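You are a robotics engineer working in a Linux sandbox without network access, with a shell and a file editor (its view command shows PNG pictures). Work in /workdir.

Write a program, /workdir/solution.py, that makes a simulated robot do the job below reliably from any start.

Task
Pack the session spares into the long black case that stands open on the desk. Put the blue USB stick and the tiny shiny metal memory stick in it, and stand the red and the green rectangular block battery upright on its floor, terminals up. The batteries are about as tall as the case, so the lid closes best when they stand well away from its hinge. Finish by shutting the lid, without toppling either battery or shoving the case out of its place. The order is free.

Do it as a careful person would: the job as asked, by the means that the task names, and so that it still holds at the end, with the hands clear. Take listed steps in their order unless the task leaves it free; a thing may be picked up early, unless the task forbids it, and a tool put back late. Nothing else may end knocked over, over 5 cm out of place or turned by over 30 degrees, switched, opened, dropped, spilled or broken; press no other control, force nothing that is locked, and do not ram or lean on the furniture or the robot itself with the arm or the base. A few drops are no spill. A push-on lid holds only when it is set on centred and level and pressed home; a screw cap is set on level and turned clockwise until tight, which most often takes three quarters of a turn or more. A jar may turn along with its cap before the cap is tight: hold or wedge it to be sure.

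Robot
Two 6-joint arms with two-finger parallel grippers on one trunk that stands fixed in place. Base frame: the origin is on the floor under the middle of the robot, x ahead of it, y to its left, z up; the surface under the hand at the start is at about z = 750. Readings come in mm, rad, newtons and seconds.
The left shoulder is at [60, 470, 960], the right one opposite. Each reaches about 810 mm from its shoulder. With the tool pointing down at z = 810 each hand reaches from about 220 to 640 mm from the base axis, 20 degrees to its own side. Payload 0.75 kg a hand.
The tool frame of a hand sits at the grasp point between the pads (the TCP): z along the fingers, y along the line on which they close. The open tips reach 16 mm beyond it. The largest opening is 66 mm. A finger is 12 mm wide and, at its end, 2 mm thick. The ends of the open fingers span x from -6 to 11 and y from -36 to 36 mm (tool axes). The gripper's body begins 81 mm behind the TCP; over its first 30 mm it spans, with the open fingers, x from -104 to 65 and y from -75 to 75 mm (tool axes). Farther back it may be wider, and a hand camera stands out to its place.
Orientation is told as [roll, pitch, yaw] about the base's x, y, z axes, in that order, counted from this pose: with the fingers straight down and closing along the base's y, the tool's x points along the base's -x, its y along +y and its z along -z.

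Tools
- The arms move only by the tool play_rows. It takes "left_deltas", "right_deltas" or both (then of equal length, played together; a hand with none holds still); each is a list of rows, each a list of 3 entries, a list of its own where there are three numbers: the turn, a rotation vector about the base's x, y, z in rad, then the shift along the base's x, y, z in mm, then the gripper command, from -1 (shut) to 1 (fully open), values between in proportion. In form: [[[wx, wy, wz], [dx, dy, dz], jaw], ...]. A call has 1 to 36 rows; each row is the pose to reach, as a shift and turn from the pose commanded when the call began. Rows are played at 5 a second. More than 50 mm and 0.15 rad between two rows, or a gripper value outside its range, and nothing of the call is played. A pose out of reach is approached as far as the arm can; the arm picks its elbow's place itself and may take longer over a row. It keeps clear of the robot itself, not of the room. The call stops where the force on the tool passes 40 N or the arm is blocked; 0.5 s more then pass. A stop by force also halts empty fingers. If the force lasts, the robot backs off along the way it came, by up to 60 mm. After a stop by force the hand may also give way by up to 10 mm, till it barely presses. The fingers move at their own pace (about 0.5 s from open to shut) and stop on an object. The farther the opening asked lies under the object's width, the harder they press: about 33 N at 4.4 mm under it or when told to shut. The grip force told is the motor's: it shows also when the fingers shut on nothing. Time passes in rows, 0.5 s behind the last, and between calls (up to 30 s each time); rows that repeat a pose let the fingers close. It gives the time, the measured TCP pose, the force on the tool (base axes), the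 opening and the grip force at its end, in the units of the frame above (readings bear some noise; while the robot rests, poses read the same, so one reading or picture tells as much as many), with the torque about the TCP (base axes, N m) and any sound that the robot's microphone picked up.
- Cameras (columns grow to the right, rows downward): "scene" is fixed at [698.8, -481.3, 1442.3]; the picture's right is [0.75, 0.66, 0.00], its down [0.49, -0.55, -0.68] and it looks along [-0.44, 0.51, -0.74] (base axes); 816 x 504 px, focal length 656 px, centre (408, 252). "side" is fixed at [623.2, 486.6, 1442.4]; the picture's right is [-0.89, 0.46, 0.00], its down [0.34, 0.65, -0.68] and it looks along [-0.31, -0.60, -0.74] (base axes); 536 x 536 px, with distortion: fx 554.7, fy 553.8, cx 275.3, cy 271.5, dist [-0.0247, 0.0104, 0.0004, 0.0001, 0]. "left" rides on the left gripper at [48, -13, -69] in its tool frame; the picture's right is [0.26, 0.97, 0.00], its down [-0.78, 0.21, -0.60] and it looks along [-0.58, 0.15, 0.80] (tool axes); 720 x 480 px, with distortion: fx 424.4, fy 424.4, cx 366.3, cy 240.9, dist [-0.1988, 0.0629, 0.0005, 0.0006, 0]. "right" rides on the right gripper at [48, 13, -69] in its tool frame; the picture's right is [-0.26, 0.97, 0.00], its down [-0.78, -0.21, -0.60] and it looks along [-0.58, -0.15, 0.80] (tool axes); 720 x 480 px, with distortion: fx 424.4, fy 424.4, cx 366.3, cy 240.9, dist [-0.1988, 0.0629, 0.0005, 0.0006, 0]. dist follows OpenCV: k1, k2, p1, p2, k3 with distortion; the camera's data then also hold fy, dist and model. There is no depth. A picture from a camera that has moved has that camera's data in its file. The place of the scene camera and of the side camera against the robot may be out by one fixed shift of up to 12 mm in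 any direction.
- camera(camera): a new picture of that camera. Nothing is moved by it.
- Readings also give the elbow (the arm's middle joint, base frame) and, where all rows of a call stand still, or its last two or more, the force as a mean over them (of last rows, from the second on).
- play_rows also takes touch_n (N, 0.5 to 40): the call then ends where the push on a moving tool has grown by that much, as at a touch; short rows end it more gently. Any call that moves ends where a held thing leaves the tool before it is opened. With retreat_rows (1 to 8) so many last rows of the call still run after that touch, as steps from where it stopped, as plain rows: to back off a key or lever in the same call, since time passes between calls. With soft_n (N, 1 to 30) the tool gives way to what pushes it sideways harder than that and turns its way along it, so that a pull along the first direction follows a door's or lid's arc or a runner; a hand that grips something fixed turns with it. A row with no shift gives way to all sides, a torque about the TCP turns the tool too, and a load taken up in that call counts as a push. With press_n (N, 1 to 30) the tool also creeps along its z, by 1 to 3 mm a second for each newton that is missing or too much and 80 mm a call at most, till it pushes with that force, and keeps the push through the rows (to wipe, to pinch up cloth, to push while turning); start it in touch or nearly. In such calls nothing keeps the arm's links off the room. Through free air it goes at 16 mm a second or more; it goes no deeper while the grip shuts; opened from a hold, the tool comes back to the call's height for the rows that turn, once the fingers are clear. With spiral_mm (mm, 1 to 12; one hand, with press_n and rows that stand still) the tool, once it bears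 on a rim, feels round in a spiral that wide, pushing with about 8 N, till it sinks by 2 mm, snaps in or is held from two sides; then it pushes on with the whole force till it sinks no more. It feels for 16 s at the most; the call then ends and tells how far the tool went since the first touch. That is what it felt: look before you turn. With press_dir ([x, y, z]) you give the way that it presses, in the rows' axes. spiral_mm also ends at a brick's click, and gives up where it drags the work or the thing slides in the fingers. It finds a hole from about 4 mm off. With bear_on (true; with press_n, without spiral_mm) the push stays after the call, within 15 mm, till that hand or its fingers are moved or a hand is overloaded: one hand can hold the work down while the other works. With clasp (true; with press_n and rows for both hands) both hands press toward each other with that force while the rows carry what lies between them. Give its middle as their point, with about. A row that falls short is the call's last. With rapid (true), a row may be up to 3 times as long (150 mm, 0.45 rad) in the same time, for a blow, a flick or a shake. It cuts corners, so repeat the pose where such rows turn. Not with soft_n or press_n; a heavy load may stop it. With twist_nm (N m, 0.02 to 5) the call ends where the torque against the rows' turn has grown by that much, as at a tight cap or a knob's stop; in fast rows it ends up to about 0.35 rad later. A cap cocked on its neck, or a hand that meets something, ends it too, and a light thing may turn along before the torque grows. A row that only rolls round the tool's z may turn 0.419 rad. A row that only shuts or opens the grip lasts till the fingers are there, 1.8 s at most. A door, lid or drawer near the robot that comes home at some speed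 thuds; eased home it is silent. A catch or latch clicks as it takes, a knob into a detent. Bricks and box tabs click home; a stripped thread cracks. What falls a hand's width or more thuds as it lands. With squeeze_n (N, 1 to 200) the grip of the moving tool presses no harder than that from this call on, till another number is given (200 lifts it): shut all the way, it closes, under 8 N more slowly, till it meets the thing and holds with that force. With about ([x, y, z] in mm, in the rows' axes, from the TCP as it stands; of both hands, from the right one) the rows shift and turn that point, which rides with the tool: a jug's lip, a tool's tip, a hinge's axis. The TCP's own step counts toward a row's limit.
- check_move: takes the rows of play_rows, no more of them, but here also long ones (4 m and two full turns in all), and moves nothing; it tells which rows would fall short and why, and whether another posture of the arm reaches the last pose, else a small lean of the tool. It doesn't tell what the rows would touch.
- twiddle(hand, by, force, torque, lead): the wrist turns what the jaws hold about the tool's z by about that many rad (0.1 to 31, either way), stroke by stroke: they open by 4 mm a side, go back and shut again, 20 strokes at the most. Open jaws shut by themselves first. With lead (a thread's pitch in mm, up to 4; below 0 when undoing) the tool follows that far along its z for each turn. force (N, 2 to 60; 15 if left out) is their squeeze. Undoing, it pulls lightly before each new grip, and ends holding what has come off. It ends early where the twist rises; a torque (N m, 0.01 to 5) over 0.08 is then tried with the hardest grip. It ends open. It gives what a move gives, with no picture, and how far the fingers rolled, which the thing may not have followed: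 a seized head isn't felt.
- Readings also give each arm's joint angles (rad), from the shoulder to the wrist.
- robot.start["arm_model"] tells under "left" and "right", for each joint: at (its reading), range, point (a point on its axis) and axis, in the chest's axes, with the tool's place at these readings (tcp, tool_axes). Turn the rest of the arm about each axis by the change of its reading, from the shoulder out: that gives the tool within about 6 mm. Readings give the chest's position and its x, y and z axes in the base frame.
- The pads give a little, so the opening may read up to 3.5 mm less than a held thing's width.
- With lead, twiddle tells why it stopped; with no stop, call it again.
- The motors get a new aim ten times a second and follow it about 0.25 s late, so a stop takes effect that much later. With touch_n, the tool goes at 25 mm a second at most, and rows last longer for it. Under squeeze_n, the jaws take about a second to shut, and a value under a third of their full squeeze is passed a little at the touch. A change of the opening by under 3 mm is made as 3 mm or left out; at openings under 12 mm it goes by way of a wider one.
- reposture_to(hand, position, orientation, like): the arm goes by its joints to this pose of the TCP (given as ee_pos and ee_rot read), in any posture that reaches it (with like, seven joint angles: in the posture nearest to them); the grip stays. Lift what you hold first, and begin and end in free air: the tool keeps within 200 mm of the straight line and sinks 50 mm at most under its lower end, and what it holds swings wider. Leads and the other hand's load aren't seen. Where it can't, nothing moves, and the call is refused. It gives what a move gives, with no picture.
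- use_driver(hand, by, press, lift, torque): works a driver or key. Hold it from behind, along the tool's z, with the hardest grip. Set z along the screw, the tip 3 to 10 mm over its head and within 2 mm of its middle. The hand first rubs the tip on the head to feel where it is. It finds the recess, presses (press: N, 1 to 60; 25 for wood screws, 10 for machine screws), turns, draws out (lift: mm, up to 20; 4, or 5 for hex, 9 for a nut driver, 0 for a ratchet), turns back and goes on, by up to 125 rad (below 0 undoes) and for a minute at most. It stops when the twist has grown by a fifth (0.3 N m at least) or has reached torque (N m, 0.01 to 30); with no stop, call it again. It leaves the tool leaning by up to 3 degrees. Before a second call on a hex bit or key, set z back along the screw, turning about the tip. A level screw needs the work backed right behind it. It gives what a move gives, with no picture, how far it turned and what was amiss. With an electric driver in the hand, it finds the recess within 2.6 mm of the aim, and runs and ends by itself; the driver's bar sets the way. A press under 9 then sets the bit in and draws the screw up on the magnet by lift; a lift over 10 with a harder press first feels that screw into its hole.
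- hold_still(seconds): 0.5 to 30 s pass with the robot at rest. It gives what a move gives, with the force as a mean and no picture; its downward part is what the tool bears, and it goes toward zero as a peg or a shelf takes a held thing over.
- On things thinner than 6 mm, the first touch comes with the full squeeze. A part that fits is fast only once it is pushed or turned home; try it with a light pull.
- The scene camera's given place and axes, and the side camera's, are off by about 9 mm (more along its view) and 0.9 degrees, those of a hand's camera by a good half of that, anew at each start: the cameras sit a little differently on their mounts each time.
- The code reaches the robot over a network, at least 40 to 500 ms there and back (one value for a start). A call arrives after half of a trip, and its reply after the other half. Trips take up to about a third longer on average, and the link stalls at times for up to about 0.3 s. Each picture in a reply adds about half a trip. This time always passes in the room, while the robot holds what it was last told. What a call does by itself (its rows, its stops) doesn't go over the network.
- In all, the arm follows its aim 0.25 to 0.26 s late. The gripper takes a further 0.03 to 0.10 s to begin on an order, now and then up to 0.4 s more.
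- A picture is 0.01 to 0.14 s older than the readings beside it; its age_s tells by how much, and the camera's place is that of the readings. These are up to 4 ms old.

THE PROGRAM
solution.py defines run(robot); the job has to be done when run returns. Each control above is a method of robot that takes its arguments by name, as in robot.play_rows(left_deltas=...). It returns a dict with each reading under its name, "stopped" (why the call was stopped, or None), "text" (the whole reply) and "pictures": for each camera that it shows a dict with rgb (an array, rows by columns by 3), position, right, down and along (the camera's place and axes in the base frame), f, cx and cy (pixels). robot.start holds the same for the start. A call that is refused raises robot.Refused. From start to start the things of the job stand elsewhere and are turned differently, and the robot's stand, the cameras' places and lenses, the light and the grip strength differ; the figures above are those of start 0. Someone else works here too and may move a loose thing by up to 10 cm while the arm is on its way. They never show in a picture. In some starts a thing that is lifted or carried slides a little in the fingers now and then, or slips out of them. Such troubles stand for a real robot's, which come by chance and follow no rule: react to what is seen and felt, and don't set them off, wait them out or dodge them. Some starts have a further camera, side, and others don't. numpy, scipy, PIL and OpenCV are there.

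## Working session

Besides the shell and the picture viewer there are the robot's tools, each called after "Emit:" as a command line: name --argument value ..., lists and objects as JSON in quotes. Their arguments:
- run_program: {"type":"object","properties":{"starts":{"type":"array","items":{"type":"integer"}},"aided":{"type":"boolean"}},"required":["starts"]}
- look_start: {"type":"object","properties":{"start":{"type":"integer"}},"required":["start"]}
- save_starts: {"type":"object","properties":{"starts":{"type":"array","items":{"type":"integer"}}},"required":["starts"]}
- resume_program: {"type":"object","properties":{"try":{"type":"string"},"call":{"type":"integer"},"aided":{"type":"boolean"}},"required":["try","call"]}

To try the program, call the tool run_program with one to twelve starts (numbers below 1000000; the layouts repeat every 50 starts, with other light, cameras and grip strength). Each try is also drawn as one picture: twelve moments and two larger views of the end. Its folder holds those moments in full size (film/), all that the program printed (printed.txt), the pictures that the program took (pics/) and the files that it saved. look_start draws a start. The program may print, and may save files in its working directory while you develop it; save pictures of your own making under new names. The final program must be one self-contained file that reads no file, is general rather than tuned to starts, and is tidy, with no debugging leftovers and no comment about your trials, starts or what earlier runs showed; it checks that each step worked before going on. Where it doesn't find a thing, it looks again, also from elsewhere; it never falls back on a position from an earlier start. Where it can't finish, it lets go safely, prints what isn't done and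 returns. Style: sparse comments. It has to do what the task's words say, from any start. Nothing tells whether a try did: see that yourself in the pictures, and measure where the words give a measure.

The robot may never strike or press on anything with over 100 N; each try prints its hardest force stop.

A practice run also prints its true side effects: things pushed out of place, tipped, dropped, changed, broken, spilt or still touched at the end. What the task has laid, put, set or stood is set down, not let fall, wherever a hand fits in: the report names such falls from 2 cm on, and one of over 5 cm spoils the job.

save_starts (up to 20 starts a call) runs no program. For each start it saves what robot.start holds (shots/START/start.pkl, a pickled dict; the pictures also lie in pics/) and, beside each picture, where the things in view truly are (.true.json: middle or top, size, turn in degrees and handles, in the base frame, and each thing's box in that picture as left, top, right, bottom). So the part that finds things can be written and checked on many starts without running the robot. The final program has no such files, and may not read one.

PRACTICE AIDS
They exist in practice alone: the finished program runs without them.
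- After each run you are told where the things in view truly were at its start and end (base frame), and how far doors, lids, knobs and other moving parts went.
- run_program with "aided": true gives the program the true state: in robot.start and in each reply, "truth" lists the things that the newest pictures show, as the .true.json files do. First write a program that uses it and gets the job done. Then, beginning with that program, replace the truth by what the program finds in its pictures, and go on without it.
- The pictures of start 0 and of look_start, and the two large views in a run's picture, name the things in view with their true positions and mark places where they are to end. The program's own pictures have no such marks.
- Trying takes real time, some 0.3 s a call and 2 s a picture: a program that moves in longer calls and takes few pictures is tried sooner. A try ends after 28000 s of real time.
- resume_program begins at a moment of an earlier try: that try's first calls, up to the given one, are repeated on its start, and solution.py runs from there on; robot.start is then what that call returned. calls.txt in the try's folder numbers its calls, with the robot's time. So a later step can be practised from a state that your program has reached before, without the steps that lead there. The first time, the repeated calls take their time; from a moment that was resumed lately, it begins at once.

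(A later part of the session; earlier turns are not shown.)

```bash
cd /workdir && cat src/d_scene.py
```

```text
FLOOR, RIM = DESK + 5, DESK + 52
HINGE = np.array([50.0, 0.0, RIM])
LID_WIDTH, LID_OPEN = 104.0, np.radians(115)
CELL = 6
SURE = 0.45


def outline_of(half):
    """Points on a block's twelve edges: place, direction, the two faces met there, and length stood for."""
    rows = []
    for k in range(3):
        along, b, c = np.roll(np.eye(3), -k, 0)
        count = min(int(half[k] / 3.5) + 1, 10)
        for t, first, second in product(0.85 * ((2 * np.arange(count) + 1) / count - 1), (b, -b), (c, -c)):
            rows.append(np.r_[(t * along + first + second) * half, along, first, second, 2 * half[k] / count])
    rows = np.array(rows)
    return rows[:, :3], rows[:, 3:6], rows[:, 6:9], rows[:, 9:12], rows[:, 12]


def contrast(view, box, outline, paint, reach, behind_case):
    """How much more paint lies inside than outside of a block's outline, by point; with weights and normals."""
    points, along, first, second, length = outline
    eye = (view.t - box.centre)[:, None] @ box.R
    normals = np.cross(along, unit(points - eye))
    on_outline = (dot(first, eye - points) > 0) != (dot(second, eye - points) > 0)
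    weight = length * np.linalg.norm(normals, axis=-1) * on_outline
    normals = unit(normals) * np.sign(dot(normals, first + second))[..., None]
    to_camera = box.R.transpose(0, 2, 1) @ view.R
    local = (points - eye) @ to_camera
    pixels = view.pixels(local)
    outward = view.pixels(local + normals @ to_camera) - pixels
    scale = np.linalg.norm(outward, axis=-1, keepdims=True)
    weight = weight * np.minimum(scale[..., 0], 3) * (sample(view.clear, pixels) > 0)
    if behind_case:
        weight = weight * (sample(view.depth, pixels / 3) > local[..., 2] - 3)
    outward = unit(outward) * np.maximum(reach * scale, 1.5)
    shades = sample(view.paints[paint], pixels + np.multiply.outer([-1, -0.4, 0.4, 1], outward)).astype(float)
    return (shades[0] + shades[1] - shades[2] - shades[3]) / 510, weight, normals


def crisp(slope, cross_slope, length):
    """How much of a stretch of this length along each row is a sharp edge."""
    edge = ramp(slope - 2 * cross_slope - ndimage.grey_opening(slope, (5, 1)), 0, 0.02)
    return np.abs(ndimage.uniform_filter(ndimage.maximum_filter(edge, (2 + (length < 20), 1)), (1, length - 3)))


def roughness(view, box):
    """How uneven the end of a battery is that its z points to: over 1 with terminals, under 1 without, 1 if unseen."""
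    points = np.insert(np.mgrid[-40:41, -32:33].transpose(1, 2, 0) / 2, 2, 22, 2) @ box.R.T + box.centre
    pixels = view.project(points)
    if unit(view.t - points[40, 32]) @ box.R[:, 2] < 0.45 or sample(view.clear, pixels).mean() < 0.8:
        return 1
    face = np.log(sample(blur(view.rgb.astype(np.float32), 0.9), pixels) + 12)
    return cv2.blur(np.abs(blur(face, 1.6) - blur(face, 3.2)).max(-1), (19, 37))[28:-28, 20:-20].min() / 0.031


class Fit:
    """Fits blocks, made from a few numbers by a function, to the outlines of one paint in several views."""

    def __init__(self, blocks, views, paint, behind_case=True, lowest=0.0):
        self.blocks, self.views, self.paint, self.behind_case, self.lowest = blocks, views, paint, behind_case, lowest
        self.outlines = None

    def terms(self, guesses, reach):
        boxes = self.blocks(guesses)
        self.outlines = self.outlines or [outline_of(box.half) for box in boxes]
        terms = []
        for box, outline in zip(boxes, self.outlines):
            high = box.centre[:, 2:] + box.R[:, 2] @ outline[0].T > self.lowest
            for view in self.views:
                rise, weight, normals = contrast(view, box, outline, self.paint, reach, self.behind_case)
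                terms.append((rise, weight * high, normals))
        return [np.concatenate(part, 1) for part in zip(*terms)]

    def scores(self, guesses, reach):
        rise, weight, _ = self.terms(guesses, reach)
        return dot(rise, weight) / (weight.sum(1) + 0.3 * weight.sum(1).max() + 10)

    def best(self, guesses, reach):
        return guesses[self.scores(guesses, reach).argmax()]

    def polish(self, guess, steps, reaches):
        """Climb by ever finer steps; steps are given for a reach of one mm."""
        moves = combinations(*[[0, -1, 1]] * len(guess)).T
        moves = moves[np.abs(moves).sum(1) <= 3] * steps
        for reach in reaches:
            for _ in range(6):
                before, guess = guess, self.best(guess + reach * moves, max(reach, 1.5))
                if np.array_equal(before, guess):
                    break
        return guess

    def quality(self, guess):
        """From 0 to 1: how well the outline shows, its worst side counting for half."""
        rise, weight, normals = (part[0] for part in self.terms(guess[None], 4.0))
        sides = np.hstack([normals[:, :2], -normals[:, :2]]).argmax(1)
        by_side = (np.bincount(sides, rise * weight, 4) + 2) / (np.bincount(sides, weight, 4) + 5)
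        return (rise @ weight / (weight.sum() + 15) + by_side.min()) / 2


class Case:
    """The case: its x runs from the front to the hinge, and its lid's angle is 0 when shut."""

    def __init__(self, numbers):
        x, y, yaw, self.angle = self.numbers = np.asarray(numbers, float)
        self.R, self.p = yawed(yaw), np.array([x, y, 0 * x]).T

    def opened(self, angle):
        return self if angle is None else Case([*self.numbers[:3], angle])

    def point(self, local):
        return np.asarray(local, float) @ self.R.T + self.p

    def local(self, points):
        return (points - self.p) @ self.R

    def body(self):
        return Box([0, 0, (DESK + RIM) / 2], [100, 220, RIM - DESK]).moved(self.R, self.p)

    def lid(self):
        shut = Box([-LID_WIDTH / 2, 0, 3], [LID_WIDTH, 220, 6])
        return shut.moved(pitched(self.angle), HINGE).moved(self.R, self.p)

    def walls(self):
        walls = [Box([47.5 * a, 107.5 * b, (DESK + RIM) / 2], [5 + 95 * abs(b), 5 + 215 * abs(a), RIM - DESK])
                 for a, b in ((1, 0), (-1, 0), (0, 1), (0, -1))]
        return [wall.moved(self.R, self.p) for wall in walls]

    def holds(self, points):
        return (np.abs((points[..., :2] - self.p[:2]) @ self.R[:2, :2]) < [46, 106]).all(-1)


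class Thing:
    """One of the things to pack. shown is the size of its upper part that has the paint."""

    def __init__(self, name, paint, size, shown, standing=False):
        self.name, self.paint, self.standing = name, paint, standing
        self.size, self.shown = np.array(size, float), shown
        self.postures = [np.eye(3), rolled(np.pi / 2), pitched(np.pi / 2)][:3 if standing else 1]
        self.box, self.tries, self.drags = None, 0, 0
        self.packed = self.tumbled = self.doubtful = False

    def height(self, posture):
        return np.abs(posture[2]) @ self.size

    def posture(self):
        return max(self.postures, key=lambda posture: abs(posture[2] @ self.box.R[2]))

    def toppled(self):
        return self.standing and self.box.R[2, 2] < 0.5

    def settled(self, box, base):
        """Its block after it is let go on a level; a stick let go at a slant lies down flat."""
        R = box.R if self.standing else yawed(np.arctan2(box.R[1, 0], box.R[0, 0]))
        return Box([*box.centre[:2], base + self.height(R) / 2], self.size, R)


class Scene:
    """What is known of the desk, from the views."""

    def __init__(self, rig):
        self.rig, self.case, self.case_pixels, self.clutter = rig, None, {}, None
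        self.caution, self.tolerance, self.lid_handled, self.battery_side = 1.0, 0.025, False, 0
        self.things = [Thing("the red battery", "red", [26, 18, 48], [25.5, 17, 46], True),
                       Thing("the green battery", "green", [26, 18, 48], [25, 17, 46], True),
                       Thing("the USB stick", "blue", [70, 18, 9], [44, 16.5, 2]),
                       Thing("the memory stick", "grey", [40, 12, 5], [39.5, 11.5, 0.2])]

    def mask_robot(self, view):
        solids = []
        for arm in self.rig.arms.values():
            if arm is not view.arm:
                q = joints_of(view.reading, arm)
                R, p, _, points = arm.chain(q + arm.offsets(q))
                gap = view.reading[arm.name + "_finger_gap"]
                parts = [finger_points(gap, side) for side in (-1, 1)] + [box.corners() for box in GRIPPER]
                solids += [part @ R.T + p for part in parts]
                solids += [np.vstack([points[k] + 38 * CUBE, points[k + 1] + 38 * CUBE]) for k in (1, 2, 3)]
        clear = ~(view.own_fingers(8) | view.cover(solids, 3))
        view.clear = cv2.erode(clear.astype(np.uint8), disk(3), borderValue=0)
        rows, cols = np.mgrid[:clear.shape[0]:3, :clear.shape[1]:3]
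        view.sight = view.rays(np.c_[cols.ravel(), rows.ravel()]).reshape(rows.shape + (3,)).astype(np.float32)

    def mask_case(self, view):
        depth = np.min([box.entry(view.t, view.sight) for box in self.case.walls() + [self.case.lid()]], axis=0)
        view.depth = cv2.erode(depth.astype(np.float32), disk(1))

    def find_case(self, views):
        def tops(guesses):
            case = Case(guesses.T)
            return [Box([0, 0, RIM - 1], [100, 220, 2]).moved(case.R, case.p), case.lid()]

        def blocks(guesses):
            case = Case(guesses.T)
            return [case.body().grown(-0.75), case.lid().grown(-0.75)]

        rough, fine = Fit(tops, views, "grey", False), Fit(blocks, views, "black", False, RIM - 7)
        grid = combinations(np.arange(240, 621, 20), np.arange(-200, 201, 20), [-0.3, 0, 0.3], [LID_OPEN]).T
        steps = [1, 1, 0.006, 0.012 * self.lid_handled]
        if self.case and not self.case_moved(views):
            guess = self.case.numbers
        else:
            nearby = combinations(np.arange(-66, 67, 6), np.arange(-24, 25, 8), [-0.05, 0, 0.05], [0]).T
            guess = fine.best(rough.polish(rough.best(grid, 22), steps, [12, 6, 3]) + nearby, 6)
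        guess = fine.polish(guess, steps, [6, 3, 1.5, 0.7])
        say("case", guess * [1, 1, 57.3, 57.3], 100 * fine.scores(guess[None], 4.0)[0])
        if fine.scores(guess[None], 4.0)[0] < 0.05:
            raise Trouble("the open case was not found")
        before, self.case = self.case, Case(guess)
        for thing in self.things:
            if thing.packed:
                thing.box = thing.box.moved(before.R.T, -before.p @ before.R).moved(self.case.R, self.case.p)
        self.case_pixels = {view.name: view.cover([self.case.body().corners()]) * view.clear
                            * (view.paints["black"] > 128) for view in views if not view.arm}

    def case_moved(self, views):
        """Whether the fixed cameras now see the desk where they saw the case."""
        bared = total = 0
        for view in views:
            if view.name in self.case_pixels:
                watched = cv2.erode(self.case_pixels[view.name], disk(3)) * view.clear > 0
                bared += (np.max(list(view.paints.values()), axis=0)[watched] < 100).sum()
                total += watched.sum()
        say("watch", 100 * bared / (total + 500), total)
        return bared > self.tolerance * (total + 500)

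    def lid_down(self, views):
        """Whether the catch has clicked, or the lid hides the batteries that stand in the case."""
        shows = []
        for view, thing in product(views, [thing for thing in self.things if thing.packed and thing.standing]):
            top = view.cover([thing.box.corners()[1::2] - 3 * UP], 2) & (view.clear > 0)
            shows.append((view.paints[thing.paint][top] > 128).sum() > 0.2 * top.sum() + 10)
        say("shows", np.int32(shows))
        return self.rig.clicked or (shows and not any(shows))

    def fit_thing(self, thing, posture, spot, views):
        """The thing in one posture near a spot: how well it fits, from 0 to 1, and its block."""
        inside = self.case.holds(spot)
        base, height = FLOOR if inside else DESK, thing.height(posture)
        level = base + (height / 2 - posture[2, 2] if thing.standing else 0.6 * height)
        fit = Fit(lambda g: [Box(np.insert(g[:, :2], 2, level, 1), thing.shown, yawed(g[:, 2]) @ posture)],
                  views, thing.paint, lowest=inside * (base + height - 20))
        guess = np.r_[spot[:2], 0]
        for reach, count, finer in ((7, 8, [3.5, 1.75]), (3, 12, [1.5, 0.75, 0.5])):
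            nearby = combinations([-reach, 0, reach], [-reach, 0, reach], np.arange(count) * np.pi / count).T
            guess = fit.polish(fit.best(guess + nearby, reach), [1, 1, 0.05], finer)
        box = Box([*guess[:2], base + height / 2], thing.size, yawed(guess[2]) @ posture)
        bonus = 0.3 * self.terminals(thing, box, views) if inside and height > 40 else 0
        return fit.quality(guess) + bonus, box

    def trace(self, thing, views):
        """Like fit_thing, for bare metal on the case's floor, of which only the crisp edges show."""
        length, width = np.int32(thing.size[:2] // 2)
        grid = np.insert(np.mgrid[-115:116, -115:116].transpose(1, 2, 0), 2, FLOOR + thing.size[2], 2)
        found, others = [(0, None)], [other.box for other in self.things if other.box and other is not thing]
        for view in views:
            if view.t[2] > FLOOR + 220:
                continue
            light = blur(colours_of(view.rgb.astype(np.float32) + 12)[0], 1.2)
            for R in yawed(np.radians(np.arange(0, 180, 4))):
                points = grid @ R.T + self.case.p
                pixels = view.project(points)
                floor = sample(view.clear, pixels) * self.case.holds(points)
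                along, across = np.abs(np.gradient(sample(light, pixels))) * floor
                ends, sides = crisp(along, across, 2 * width), crisp(across.T, along.T, 2 * length).T
                score = np.sqrt(np.roll(sides, width, 1) * np.roll(sides, -width, 1))
                score *= (1 + np.roll(ends, length, 0) + np.roll(ends, -length, 0)) / 3
                points = points.reshape(-1, 3)
                score = score.ravel() * np.all([box.distance(points.T) > 4 for box in others], axis=0)
                centre = points[score.argmax()] - thing.size[2] / 2 * UP
                found.append((score.max() - 0.1, Box(centre, thing.size, R)))
        return max(found, key=lambda item: item[0])

    def refit(self, thing, views):
        """How well a thing shows where it is thought to be, and its block as seen."""
        if thing.paint == "grey" and self.case.holds(thing.box.centre):
            return self.trace(thing, views)
        quality, box = self.fit_thing(thing, thing.posture(), thing.box.centre, views)
        return quality, box if box.R[:, 2] @ thing.box.R[:, 2] > 0 else box.flipped()

    def terminals(self, thing, box, views):
        """From 0 to 1: how clearly both terminals show on the end of a battery that its z points to."""
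        top = box.centre + 22 * box.R[:, 2]
        marks = [[x + dx, dy, 0] for x in (-6.4, 6.4) for dx, dy in ((0, 0), (1.2, 0), (-1.2, 0), (0, 1.2), (0, -1.2))]
        marks += [[x, y, 0] for x in (-7, 0, 7) for y in (-6, 6)]
        x, y, yaw = combinations(range(-9, 10), range(-9, 10), [-0.2, 0, 0.2])
        points = top + (marks @ yawed(yaw) + np.c_[x, y, 0 * x][:, None]) @ box.R.T
        scores = []
        for view in views:
            pixels, depth = view.project(points), (top - view.t) @ view.R[:, 2]
            in_sight = depth < min(sample(view.depth, view.project(top) / 3) + 5, 240)
            if in_sight and sample(view.clear, pixels).mean() > 0.8 and unit(view.t - top) @ box.R[:, 2] > 0.45:
                light, warm, red = colours_of(sample(blur(view.rgb.astype(np.float32), 0.9), pixels))
                tints = tint_of(warm, red) * (1 if thing.paint == "red" else -1)
                around, odd = np.sort(tints[:, 10:], 1), np.abs(light - np.median(light[:, 10:], 1)[:, None])
                paler = (around[:, 1] - tints[:, :10].reshape(-1, 2, 5).mean(-1).max(1)) / (np.abs(around[:, 3]) + 0.15)
                shining = odd[:, :10].reshape(-1, 2, 5).mean(-1).min(1) - 2 * odd[:, 10:].mean(1)
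                marked = np.maximum(ramp(paler, 0, 0.7), 0.3 * ramp(shining, 0, 0.15))
                scores.append((marked * sample(view.paints[thing.paint], pixels[:, 10:]).mean(1) / 255).max())
        say('terminals', scores)
        return max(scores, default=0)

    def spots(self, paint, level, views):
        """Small patches of a paint on a level plane, the likeliest first."""
        total, weight = np.zeros(MAP_SHAPE, np.float32), np.full(MAP_SHAPE, 0.5, np.float32)
        for view in views:
            seen = view.clear * cv2.resize((view.reach(level) < view.depth).astype(np.uint8), view.clear.shape[::-1])
            total += view.flatten(view.paints[paint] * seen, level) / np.float32(255)
            weight += view.flatten(seen, level)
        share = (total / weight) ** 2
        patchy = blur(share, 4) - (2 if paint == "grey" else 1) * blur(share, 13)
        peaks = np.argwhere((patchy == cv2.dilate(patchy, np.ones((25, 25)))) & (patchy > 0.03))
        peaks = peaks[np.argsort(-patchy[tuple(peaks.T)])] + MAP_ORIGIN
        return peaks[np.linalg.norm(peaks - self.case.p[:2], axis=1) < 520]

    def search(self, thing, views):
        """The block of the best candidate for a thing; None if there is no good one."""
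        metal = thing.paint == "grey"
        found = [self.trace(thing, views) if metal else (0, None)]
        for posture in thing.postures:
            spots = self.spots(thing.paint, DESK + 0.65 * thing.height(posture), views)
            spots = spots[~self.case.holds(spots)][:12] if metal else spots[:3]
            found += [self.fit_thing(thing, posture, spot, views) for spot in spots]
        quality, box = max(found, key=lambda item: item[0])
        say("find", thing.name, [(q, b and b.centre) for q, b in sorted(found, key=lambda item: -item[0])[:2]])
        return box if quality > SURE + 0.1 * metal else None

    def map_clutter(self, views):
        """Distances to whatever else stands on the desk, on a coarse grid: space that no view sees the desk through."""
        known = [box.corners() for box in [self.case.body(), self.case.lid()] + [t.box for t in self.things if t.box]]
        marks = []
        for view in views:
            odd = (view.paints["grey"] > 70) | (np.maximum(view.paints["red"], view.paints["green"]) > 200)
            odd &= view.paints["blue"] < 128
            fresh = view.clear * ~view.cover(known, 6)
            marks.append(np.dstack([fresh * odd, fresh * ~odd]).astype(np.uint8))

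        def votes(height):
            cells = np.s_[CELL // 2::CELL, CELL // 2::CELL]
            return np.moveaxis(sum(view.flatten(mark, DESK + height)[cells] for view, mark in zip(views, marks)), -1, 0)

        odd, bare = votes(0)
        patches = ndimage.label((bare > 1) & (bare > 3 * odd))[0]
        desk = (patches == 1 + np.bincount(patches.ravel())[1:].argmax()).astype(np.uint8)
        below = desk = cv2.erode(cv2.fillConvexPoly(0 * desk, cv2.convexHull(cv2.findNonZero(desk)), 1), disk(2))
        front = MAP_ORIGIN[0] + CELL * np.median(desk.argmax(0)[desk.any(0)])
        for view, mark in zip(views, marks):
            on_desk = view.t[0] + view.sight[..., 0] * view.reach(DESK) > front
            mark *= cv2.resize(on_desk.astype(np.uint8), mark.shape[1::-1])[..., None]
        levels = []
        for height in CELL * np.arange(0.5, 22):
            odd, bare = votes(height)
            levels.append((odd >= 2) & (odd > (1.5 if height < 40 else 4) * bare) & (below * desk > 0))
            below = cv2.dilate(np.any(levels[-3:], axis=0).astype(np.uint8), disk(1))
        filled = np.logical_or.accumulate(levels[::-1])[::-1]
        self.clutter = CELL * (ndimage.distance_transform_edt(~np.pad(filled, ((0, 12), (0, 0), (0, 0)))) - 0.5)

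    def clutter_distance(self, columns):
        x, y, z = ((columns - np.float32([*MAP_ORIGIN, DESK])[:, None]) / CELL).astype(np.int32)
        return self.clutter.ravel()[np.ravel_multi_index((z, x, y), self.clutter.shape, "clip")]
```

```bash
cd /workdir && cat src/c_rig.py src/e_plan.py
```

```text
class Rig:
    """Moves the arms along paths of true joint angles, and takes calibrated pictures."""

    # how far a joint trails its command: by friction, and by its share of the hand's weight
    FRICTION = np.array([3, 16.5, 6.5, 2.4, 3, 4]) / 1000
    SAG = np.array([0, -16, -3, -19, -14, 0]) / 1000

    def __init__(self, robot):
        self.robot, self.reading = robot, robot.start
        self.arms = {name: Arm(name, robot.start) for name in HANDS}
        self.calibration = Calibration(self.arms)
        self.fixed = [name for name in robot.start["pictures"] if name not in HANDS]
        self.clicked = False
        for arm in self.arms.values():
            arm.opening, arm.way = WIDEST, np.zeros(6)
            self.track(arm)
        for name in HANDS:
            self.calibration.add(View(name, robot.start["pictures"][name], self.reading, self.arms[name]))

    def track(self, arm):
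        """Reckon the commanded pose from the readings of an arm that rests in free air."""
        arm.goal = joints_of(self.reading, arm)
        arm.command = arm.goal + self.FRICTION * arm.way + self.SAG * arm.moments(arm.goal)

    def joints(self, arm):
        q = joints_of(self.reading, arm)
        return q + arm.offsets(q)

    def pose(self, arm):
        return arm.chain(self.joints(arm))[:2]

    def other(self, arm):
        return next(other for other in self.arms.values() if other is not arm)

    def gap(self, arm):
        return self.reading[arm.name + "_finger_gap"]

    def push(self, arm):
        return self.reading[arm.name + "_contact_force"][2]

    def commands(self, arm, path, step):
        """Commanded joint angles, row by row, that make the arm follow a path."""
        commands, way = [arm.command], arm.way
        goals = resample(arm, np.vstack([arm.goal, path - arm.offsets(path)]), step, min(step / 200, 0.11))
        for goal, change in zip(goals[1:], np.diff(goals, axis=0)):
            way = np.clip(way + change / 0.002, -1, 1)
            commands.append(goal + self.FRICTION * way + self.SAG * arm.moments(goal))
        arm.goal, arm.way = goals[-1], way
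        return resample(arm, np.array(commands), 45, 0.135)[1:]

    def send(self, rows, **options):
        try:
            self.reading = self.robot.play_rows(**{arm.name + "_deltas": rows[arm] for arm in rows}, **options)
        except self.robot.Refused as refusal:
            raise Trouble(f"a move was refused: {refusal}")
        self.clicked |= "click" in str(self.reading.get("heard"))
        if self.reading["stopped"]:
            for arm in rows:
                arm.goal = arm.command = joints_of(self.reading, arm)
                arm.way = np.clip(-self.SAG * arm.moments(arm.goal) / self.FRICTION, -1, 1)
            raise (Overload if "force" in self.reading["stopped"] else Trouble)(self.reading["stopped"])

    def move(self, paths, step=25.0, touching=False, **options):
        """Play paths, with rows at most step mm apart; a move that ends touching keeps its push."""
        if not all(np.isfinite(path).all() for path in paths.values()):
            raise Trouble("a pose is out of reach")
        commands = {arm: self.commands(arm, np.atleast_2d(path), step) for arm, path in paths.items()}
        count = max(map(len, commands.values())) + 1
        for first in range(0, count, 36):
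            rows = {}
            for arm, qs in commands.items():
                part = qs[np.minimum(np.arange(first, min(first + 36, count)), len(qs) - 1)]
                R, p = arm.chain(np.vstack([arm.command, part]))[:2]
                turns, shifts = turn_of(R[1:] @ R[0].T), p[1:] - p[0]
                rows[arm] = [[list(w), list(d), jaw_of(arm.opening)] for w, d in zip(turns, shifts)]
                arm.command = part[-1]
            self.send(rows, **options)
            for arm in paths:
                if np.linalg.norm(arm.chain(arm.command)[1] - read_pose(self.reading, arm)[1]) > 65:
                    self.track(arm)
                    raise Trouble(f"the {arm.name} arm fell short")
        if not touching:
            for arm in paths:
                self.track(arm)

    def settle(self, arm, q, within=1.2):
        """Correct a pose in free air, where only the joints' friction can read as an overload."""
        R, p = arm.chain(q)[:2]
        for _ in range(3):
            now_R, now_p = self.pose(arm)
            if np.linalg.norm(now_p - p) < within and np.linalg.norm(turn_of(now_R @ R.T)) < within / 100:
                break
            with suppress(Overload):
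                self.move({arm: q}, 8)

    def grip(self, arm, opening, rows=3):
        openings = np.r_[np.linspace(self.gap(arm), opening, rows + 1)[1:], opening]
        arm.opening = opening
        self.send({arm: [[[0.0] * 3, [0.0] * 3, jaw_of(width)] for width in openings]})

    def look(self, name, refine=True):
        picture = self.robot.camera(camera=name)["pictures"][name]
        view = View(name, picture, self.reading, self.arms.get(name))
        self.calibration.add(view)
        if refine and view.arm:
            self.calibration.refine(view)
        return view

    def rest(self, arm):
        return arm.solve(aimed(-45 * arm.side), np.array([320, 380 * arm.side, DESK + 215]))

    def survey(self):
        """Look at the desk from several sides, calibrate with the pictures, and return those that could be placed."""
        arms, views = list(self.arms.values()), self.calibration.views
        calibrated = bool(self.calibration.matches)
        first = len(views) * calibrated
        for x, y, yaw, pitch in ((370, 230, 0, 0), (310, 250, 85, 0), (450, 250, 85, 0), (560, 230, 150, -20)):
            self.move({arm: arm.solve(aimed(-yaw * arm.side, 0, pitch), np.array([x, y * arm.side, DESK + 215]))
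                       for arm in arms})
            for name in HANDS:
                self.look(name, calibrated)
        self.move({arm: self.rest(arm) for arm in arms})
        for name in list(HANDS) + self.fixed:
            self.look(name, calibrated)
        if calibrated:
            return views[first:]
        self.calibration.restart()
        return [view for i, view in enumerate(views) if self.calibration.support(i)]


def jaw_of(opening):
    return float(np.clip(2 * opening / WIDEST - 1, -1, 1))


def resample(arm, path, step, angle):
    """A path of joint angles, filled in so that the tool's steps stay under a length and an angle."""
    R, p = arm.chain(path)[:2]
    turns = np.linalg.norm(turn_of(R[1:] @ R[:-1].transpose(0, 2, 1)), axis=1)
    turns = np.maximum(turns, 0.7 * np.abs(np.diff(path, axis=0)).max(1))
    counts = np.maximum(np.linalg.norm(np.diff(p, axis=0), axis=1) / step, turns / angle).astype(int) + 1
    return np.vstack([path[:1]] + [np.linspace(a, b, n + 1)[1:] for a, b, n in zip(path, path[1:], counts)])


PLINTH = Box([0, 0, 780], [320, 1400, 110])
LONGEST_SPAN = 588.0
HOVER, LOOSE, EMPTY, SLIDE = 65.0, 9.0, 2.0, 24.0
ASTRIDE = 28.0
LID_LOW, LID_PLAY = np.radians(9), np.radians(5)


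def probes(load, step, caution):
    """Points on the hand and its load: place, share of the opening that shifts it, and margin to keep."""
    rows = []
    for side in (-1, 1):
        finger = finger_points(0, side, step)
        rows.append(np.insert(np.vstack([finger, finger.reshape(2, -1, 3).mean(0)]), 3, side / 2, 1))
    rows = np.vstack(rows + [np.insert(box.surface(3.6 * step), 3, 0, 1) for box in GRIPPER])
    rows = np.c_[rows, 1.5 + 0.07 * caution * (TIP_Z - rows[:, 2])]
    return np.vstack([rows] + ([np.insert(load.surface(1.4 * step), [3, 3], [0, 1.5], 1)] if load else []))


class Space:
    """Tells how freely an arm, maybe with a load, moves among the things on the desk."""

    def __init__(self, scene, arm, thing=None, load=None, lid_angle=None, lid=True):
        self.scene, self.arm = scene, arm
        self.fine, self.coarse = probes(load, 5, scene.caution), probes(load, 22, scene.caution)
        other = scene.rig.pose(scene.rig.other(arm))
        self.solids = [PLINTH] + [box.moved(*other).grown(15) for box in GRIPPER]
        self.solids += [item.box for item in scene.things if item.box and item is not thing]
        self.solids += scene.case.walls() + [scene.case.opened(lid_angle).lid()] * lid
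        self.bounds = [(corners.min(0) - 35, corners.max(0) + 35) for corners in map(Box.corners, self.solids)]

    def room(self, q, gap, landing=False, rough=False):
        """The least distance to anything, beyond the margins; when landing, the tips and the load may touch down."""
        points = self.coarse if rough else self.fine
        margins = np.r_[points[:, 4], [34] * 6]
        ground = np.where(landing & (margins < 3.5), -np.inf, DESK - 6 * landing)
        R, p, _, joints = self.arm.chain(q.reshape(-1, 6))
        spread = R[..., 1] * np.broadcast_to(gap, q.shape[:-1]).reshape(-1, 1)
        frames, least = np.concatenate([R, spread[..., None], p[..., None]], 2).swapaxes(0, 1), np.zeros(len(p))
        forearm = np.linspace(joints[:, 4].T, joints[:, 2].T, 6, axis=-1)
        for part in np.array_split(np.arange(len(p)), len(p) * len(points) // 20000 + 1):
            cloud = np.concatenate([frames[:, part] @ np.insert(points[:, :4], 4, 1, 1).T, forearm[:, part]], 2)
            columns = np.float32(cloud).reshape(3, -1)
            distance = self.scene.clutter_distance(columns)
            low, high = columns.min(1, initial=1e4), columns.max(1, initial=-1e4)
            for solid, (start, end) in zip(self.solids, self.bounds):
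                if (start < high).all() and (end > low).all():
                    distance = np.minimum(distance, solid.distance(columns))
            least[part] = (np.minimum(distance.reshape(cloud.shape[1:]), cloud[2] - ground) - margins).min(1)
        return least.reshape(q.shape[:-1])

    def strokes(self, q, gap, costs):
        """Of many short paths, those that are free, the cheapest first, as (cost, index)."""
        def tightness(room):
            return np.where(room > 0, 2.5 * ramp(room, 8, 0) ** 2, np.inf)

        smooth = np.abs(np.diff(q, axis=1)).max((1, 2)) < 0.4
        costs, gap = np.where(smooth, costs + strain(self.arm, q).max(1), np.inf), np.broadcast_to(gap, len(q))
        order, waiting = np.argsort(costs)[:np.isfinite(costs).sum()], []
        # each is checked roughly first, and in full only when it comes to the top
        while len(order) or waiting:
            if len(order) and (not waiting or costs[order[0]] < waiting[0][0]):
                part, order = order[:200], order[200:]
                guesses = costs[part] + tightness(self.room(q[part, -1], gap[part], True, True))
                waiting = sorted(waiting + [(guess, i, False) for guess, i in zip(guesses, part) if guess < np.inf])
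                continue
            cost, i, checked = heapq.heappop(waiting)
            if checked:
                yield cost, i
            elif (cost := costs[i] + tightness(self.room(q[i], gap[i], True).min())) < np.inf:
                heapq.heappush(waiting, (cost, i, True))

    def route(self, start, goal, gap):
        """Joint angles from start to goal, by the shortest and lowest free way through sampled poses."""
        arm, ends = self.arm, np.array([start, goal])
        end_room, end_p = self.room(ends, gap), arm.chain(ends)[1]

        def free(q):
            away = np.linalg.norm(arm.chain(q)[1][:, None] - end_p, axis=-1)
            return self.room(q, gap) > np.minimum(12, (end_room - 1.5 + 0.2 * away).min(1))

        def passable(a, b):
            path = resample(arm, np.array([a, b]), 10, 0.08)
            return np.isfinite(strain(arm, path[1:-1], 0.5)).all() and free(path[::4]).all() and free(path).all()

        random, nodes, known = np.random.default_rng(0), ends, {}
        for count, wide in ((0, 0), (120, 0.6), (400, 1.3)):
            R, p = arm.chain(start + np.clip(random.uniform(-0.3, 1.3, (count, 1)), 0, 1) * (goal - start))[:2]
            q = arm.solve(turn(random.normal(0, 0.2 * wide, (count, 3))) @ R,
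                          p + wide * random.uniform([-150, -150, -20], [150, 150, 170], (count, 3)))
            q = q[np.isfinite(strain(arm, q))]
            nodes = np.vstack([nodes, q[free(q)]]) if len(q) else nodes
            p = arm.chain(nodes)[1]
            lengths = np.linalg.norm(p[:, None] - p, axis=-1) + 60 * np.abs(nodes[:, None] - nodes).max(-1) + 20
            lengths *= 1 + (p[:, None, 2] + p[:, 2] - 2 * DESK) / 400
            for _ in range(250):
                for edge, good in known.items():
                    lengths[edge] *= good
                before, way = dijkstra(lengths, indices=1, return_predecessors=True)[1], [0]
                while before[way[-1]] >= 0:
                    way.append(before[way[-1]])
                if way[-1] != 1:
                    break
                for a, b in zip(way, way[1:]):
                    if (a, b) not in known:
                        known[a, b] = known[b, a] = passable(nodes[a], nodes[b])
                    if not known[a, b]:
                        break
                else:
                    return nodes[way[1:]]
        raise Trouble(f"no free way for the {arm.name} arm")


def strain(arm, q, caution=1.0):
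    """A cost for postures near the ends of the arm's range; infinite beyond them."""
    read = q - arm.errors[:6]
    spare = np.minimum(read - arm.range[:, 0], arm.range[:, 1] - read).min(-1)
    bend, pitch = np.moveaxis(((q - arm.zero) * arm.signs)[..., [2, 4]], -1, 0)
    upper, fore, _ = arm.lengths
    span = np.sqrt(upper ** 2 + fore ** 2 + 2 * upper * fore * np.cos(bend))
    cost = 2 * ramp(span, 520, LONGEST_SPAN) ** 2 + ramp(pitch, 0.7, 0.3) ** 2 + ramp(spare, 0.35, 0.08) ** 2
    # in a nearly straight arm the joints' friction reads as a force that stops the move
    cost += 3 * ramp(span, 574, LONGEST_SPAN)
    return np.where((caution * span < LONGEST_SPAN) & (pitch > 0.3 * caution) & (spare > 0.08 * caution), cost, np.inf)


def travel(scene, arm, paths):
    """The largest turn of a joint from where the arm is now to the start of each path."""
    return np.abs(paths[:, 0] - scene.rig.joints(arm)).max(1)


def straight(arm, R, p, back):
    """Joint angles along straight lines that end at tool poses and begin by a vector back from them."""
    return arm.solve(R[..., None, :, :], p[..., None, :] + np.linspace(1, 0, 6)[:, None] * back[..., None, :])


def lowest(R, points):
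    return (points @ R.swapaxes(-1, -2))[..., 2].min(-1)


def tips(gap):
    return np.array([[x, y, TIP_Z] for x in FINGER[0, 1:3] for y in (-gap / 2 - 2, gap / 2 + 2)])


class Grasp:
    """A way to take a thing: the path in, the opening on it, and its width and block once the pads have squared it."""

    def __init__(self, arm, thing, path, opening, slant, width, load, cost):
        self.arm, self.thing, self.path, self.opening = arm, thing, path, opening
        self.slant, self.width, self.load, self.cost = slant, width, load, cost
        self.posture = thing.box.R


def grasps(scene, arm, thing, lid_angle=None):
    """The ways in which an arm can take a thing, the best first."""
    box = thing.box
    wide, long = sorted(np.argsort(np.abs(box.R[2]))[:2], key=lambda k: box.half[k])
    length, width, height = 2 * box.half[long], 2 * box.half[wide], 2 * np.abs(box.R[2]) @ box.half
    upright, thin = height > length, height < 10
    # the turns, rolls and shifts to try, and how much of each is still easy
    if thin:
        choices, easy = (np.r_[-60:61:12, 90], np.r_[-12:13:6], [0, -11, 11]), (0.6, 7, 14)
    elif upright:
        choices, easy = (np.r_[-30:121:15], [0, -9, 9], [4, 14]), (0.4, 9, 10)
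    else:
        choices, easy = ([-30, -15, 0, 15, 30, 90], np.r_[-18:19:9], [0, -9, 9]), (0.4, 9, 14)
    askew, roll, shift, flip, tilt = combinations(*choices, [0, 180], np.arange(-48, 49, 6))
    across = askew > (60 if thin else 45)
    slant = np.radians(askew - 90 * across)
    widths = np.where(across, length, width)
    openings = widths / np.cos(slant) + (12 if thin else 20) * np.abs(np.tan(slant)) + 8 + 8 * scene.caution
    costs = ((np.c_[slant, roll, shift] / easy) ** 2).sum(1) + (tilt / 45) ** 2 + across * (0.6 + 3 * (slant != 0))
    costs[(openings > WIDEST) | (np.abs(slant) > (1.1 if thin else 0.6))] = np.inf
    costs[thin & across & ((roll != 0) | (shift != 0))] = np.inf
    heading = np.arctan2(box.R[1, long], box.R[0, long]) + np.radians(flip + askew)
    R = yawed(heading) @ rolled(np.radians(roll)) @ pitched(np.radians(tilt)) @ DOWNWARD
    spots = box.centre + np.outer(shift, UP if upright else box.R[:, long])
    p = spots - R @ [TIP_X, 0, TIP_Z - min(height / 3, 10)]
    if not upright:
        p[:, 2] = box.centre[2] - height / 2 + np.clip(0.5 * height - 3, 0, 4) - lowest(R, tips(width + 10))
    q = straight(arm, R, p, -HOVER * R[..., 2])
    costs += 0.15 * travel(scene, arm, q)
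    # a toppled battery is taken from its terminals' end, so that it can be stood up
    costs += 3 * thing.toppled() * (1 + R[..., 2] @ box.R[:, 2]) ** 2
    for cost, i in Space(scene, arm, thing, None, lid_angle).strokes(q, openings, costs):
        tipped = turn(thing.standing * np.radians(roll[i]) * yawed(heading[i])[:, 0])
        squared = box.moved(np.eye(3), -spots[i]).moved(tipped @ yawed(slant[i]), spots[i] - p[i])
        yield Grasp(arm, thing, q[i], openings[i], slant[i], widths[i], squared.moved(R[i].T, 0), cost)


def crowding(scene, stick, spots, directions):
    """A cost for laying a stick so that it reaches into the batteries' half of the case or lies on the other stick."""
    points = spots + np.multiply.outer(np.linspace(-0.5, 0.5, 7) * stick.size[0], directions)
    costs = 5 * ramp((scene.battery_side * scene.case.local(points)[..., 1]).max(0), -15, 15)
    for other in scene.things:
        if other.packed:
            costs += 2 * (other.box.distance(points.reshape(-1, 3).T).reshape(7, -1).min(0) < stick.size[1] / 2 + 3)
    return costs


def set_down(scene, grasp, spots, costs, posture):
    """The best path to put a held thing on one of some spots in a posture, as (cost, path); None if there is none."""
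    arm, thing, load = grasp.arm, grasp.thing, grasp.load
    step, leans = (10, [0]) if thing.standing else (15, [0, -15, 15, -30, 30, -45, 45])
    spot, yaw, lean, along = combinations(range(len(spots)), np.radians(np.arange(0, 360, step)), leans, [0, 1])
    spot = spot.astype(int)
    R = scene.case.R @ yawed(yaw) @ posture @ load.R.T @ pitched(np.radians(lean))
    p = spots[spot] - R @ load.centre
    p[:, 2] = spots[spot, 2] - lowest(R, np.vstack([load.corners(), tips(grasp.width)]))
    back = np.where(along[:, None] > 0, -R[..., 2], UP)
    q = straight(arm, R, p, back * (RIM + SLIDE + 8 - spots[spot, 2:]) / np.maximum(back[:, 2:], 0.3))
    costs = costs[spot] + (lean / 20) ** 2 + 0.1 * along + 0.15 * np.abs(q[:, 0] - grasp.path[0]).max(1)
    costs += 4 * thing.standing * (posture[2, 2] < 0.5) * (1 + R @ load.R[:, 2] @ unit(spots[0] - arm.shoulder))
    if scene.case.holds(spots[0]) and not thing.standing:
        costs += crowding(scene, thing, spots[spot], unit(R @ load.R[:, 0] * [1, 1, 0]))
    costs[(back[:, 2] < 0.5) | (R[:, 2, 2] > -0.4) | (along * back[:, 2] > 0.97)] = np.inf
    space = Space(scene, arm, thing, load, LID_OPEN if scene.case.angle < 1 else None)
    for cost, i in space.strokes(q, grasp.width + LOOSE, costs):
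        return cost, q[i]


def berths(scene, thing):
    """Spots on the case's floor and their costs: sticks in one half, batteries in the other and far from the hinge."""
    x, y = combinations([-22, -18, -14, -10, -6] if thing.standing else [-6, 0, 6], np.arange(-80, 81, 10))
    spots = scene.case.point(np.c_[x, scene.battery_side * y, np.full(len(x), FLOOR)])
    if not thing.standing:
        return spots, (y + 80) / 50, np.eye(3)
    packed = [other for other in scene.things if other.packed]
    costs = (80 - y) / 50 if any(other.standing for other in packed) else ((y - 25) / 14) ** 2
    for distance in (other.box.distance(spots.T) for other in packed if not other.standing):
        costs += np.where(distance > 20, 8 * ramp(distance, 32, 12), np.inf)
    return spots, costs + ((x + 24) / 14) ** 2, np.eye(3)


def lid_sweep(scene, arm, start, end):
    """The best path of an arm whose fingers slip astride its end of the lid, swing it and slip off."""
    angles = np.r_[np.linspace(start, end + LID_PLAY * (end > start), 13), end]
    flip, dip, veer, radius = combinations([1, -1], np.radians([22, 28, 34]), np.radians(np.r_[-30:31:10]), [88, 78])
    z = np.stack([np.sin(veer) * np.cos(dip), -arm.side * np.cos(veer) * np.cos(dip), -np.sin(dip)], -1)[:, None]
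    lids = pitched(np.r_[[start] * 3, angles, [end] * 3])
    outward = arm.side * (103 + np.r_[45, 30, 15, 0 * angles, 15, 30, 45])
    spots = HINGE + 3 * lids[..., 2] - radius[:, None, None] * lids[..., 0] + np.outer(outward, [0, 1, 0])
    y = unit(lids[..., 2] - z * dot(lids[..., 2], z)[..., None]) * flip[:, None, None]
    R = scene.case.R @ np.stack([np.cross(y, z), y, z + 0 * y], -1)
    q = arm.solve(R, scene.case.point(spots) - R @ [TIP_X, 0, TIP_Z - 11])
    costs = (veer / 0.4) ** 2 + np.abs(dip - 0.49) * 3 + (88 - radius) / 20 + 0.1 * travel(scene, arm, q)
    for cost, i in Space(scene, arm, lid=False).strokes(q, ASTRIDE, costs):
        return cost, q[i]


def drag(scene, arm, thing, lid_angle):
    """The best path on which shut fingertips come down on a stick, draw it out past the case's end and lift off."""
    x, yaw, tilt, roll = combinations([0, 25], np.r_[0:360:15], np.r_[-60:61:10], np.r_[-30:31:10])
    R = yawed(np.radians(yaw)) @ rolled(np.radians(roll)) @ pitched(np.radians(tilt)) @ DOWNWARD
    top = thing.box.centre + thing.box.half[2] * UP
    local = scene.case.local(top)
    y = arm.side * max(195, arm.side * local[1] + 60)
    start = top - 2 * arm.side * scene.case.R[:, 1]
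    spots = np.linspace(start, scene.case.point(np.c_[x + min(local[0], 110), y + 0 * x, top[2] + 0 * x]), 12, axis=1)
    spots = spots[:, np.r_[0, 0, 0, :12, 11, 11]] + np.outer(np.r_[6, 6, 6, [0] * 12, 15, 30], UP)
    spots[:, :2] -= R[:, None, :, 2] * [[HOVER], [HOVER / 2]]
    touch = np.c_[TIP_X - 4 * np.sign(R[:, 2, 0]), -2 * np.sign(R[:, 2, 1]), TIP_Z + 0 * x]
    q = arm.solve(R[:, None], spots - apply(R, touch)[:, None])
    costs = (tilt / 45) ** 2 + (roll / 30) ** 2 + x / 100 + abs(y - local[1]) / 100 + 0.15 * travel(scene, arm, q)
    for cost, i in Space(scene, arm, thing, None, lid_angle).strokes(q, 0, costs):
        return cost, q[i]


def desk_spots(scene, arm, posture):
    """Spots on the desk beside the case that an arm reaches with ease, and their costs."""
    x, y = combinations([-20, 15, 50], [190, 230, 270, 310])
    return scene.case.point(np.c_[x, arm.side * y, np.full(len(x), DESK)]), np.abs(y - 230) / 80, posture


def vantage(scene, point, side):
    """The arm and joint angles for the best sight of a point from a side; None if there are none."""
    yaw, tilt, roll, far = combinations(np.arange(0, 360, 20), np.arange(-30, 31, 15), [-25, 0, 25], [1, 1.5])
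    R = yawed(np.radians(yaw)) @ rolled(np.radians(roll)) @ pitched(np.radians(tilt)) @ DOWNWARD
    p = point - far[:, None] * (R @ [-45, 0, 125])
    sight = unit(p + R @ GRIPPER[2].centre - point)
    hidden = np.min([box.entry(point, sight) for box in scene.case.walls() + [scene.case.lid()]], axis=0) < 300
    options = []
    for arm in scene.rig.arms.values():
        q = np.repeat(arm.solve(R, p)[:, None], 2, 1)
        costs = np.where(hidden, np.inf, 8 * (1 - sight @ side) + 2 * far + 0.2 * travel(scene, arm, q))
        options += [(cost, arm, q[i, 0]) for cost, i in islice(Space(scene, arm).strokes(q, WIDEST + 20, costs), 1)]
    return min(options, key=lambda option: option[0])[1:] if options else None
```

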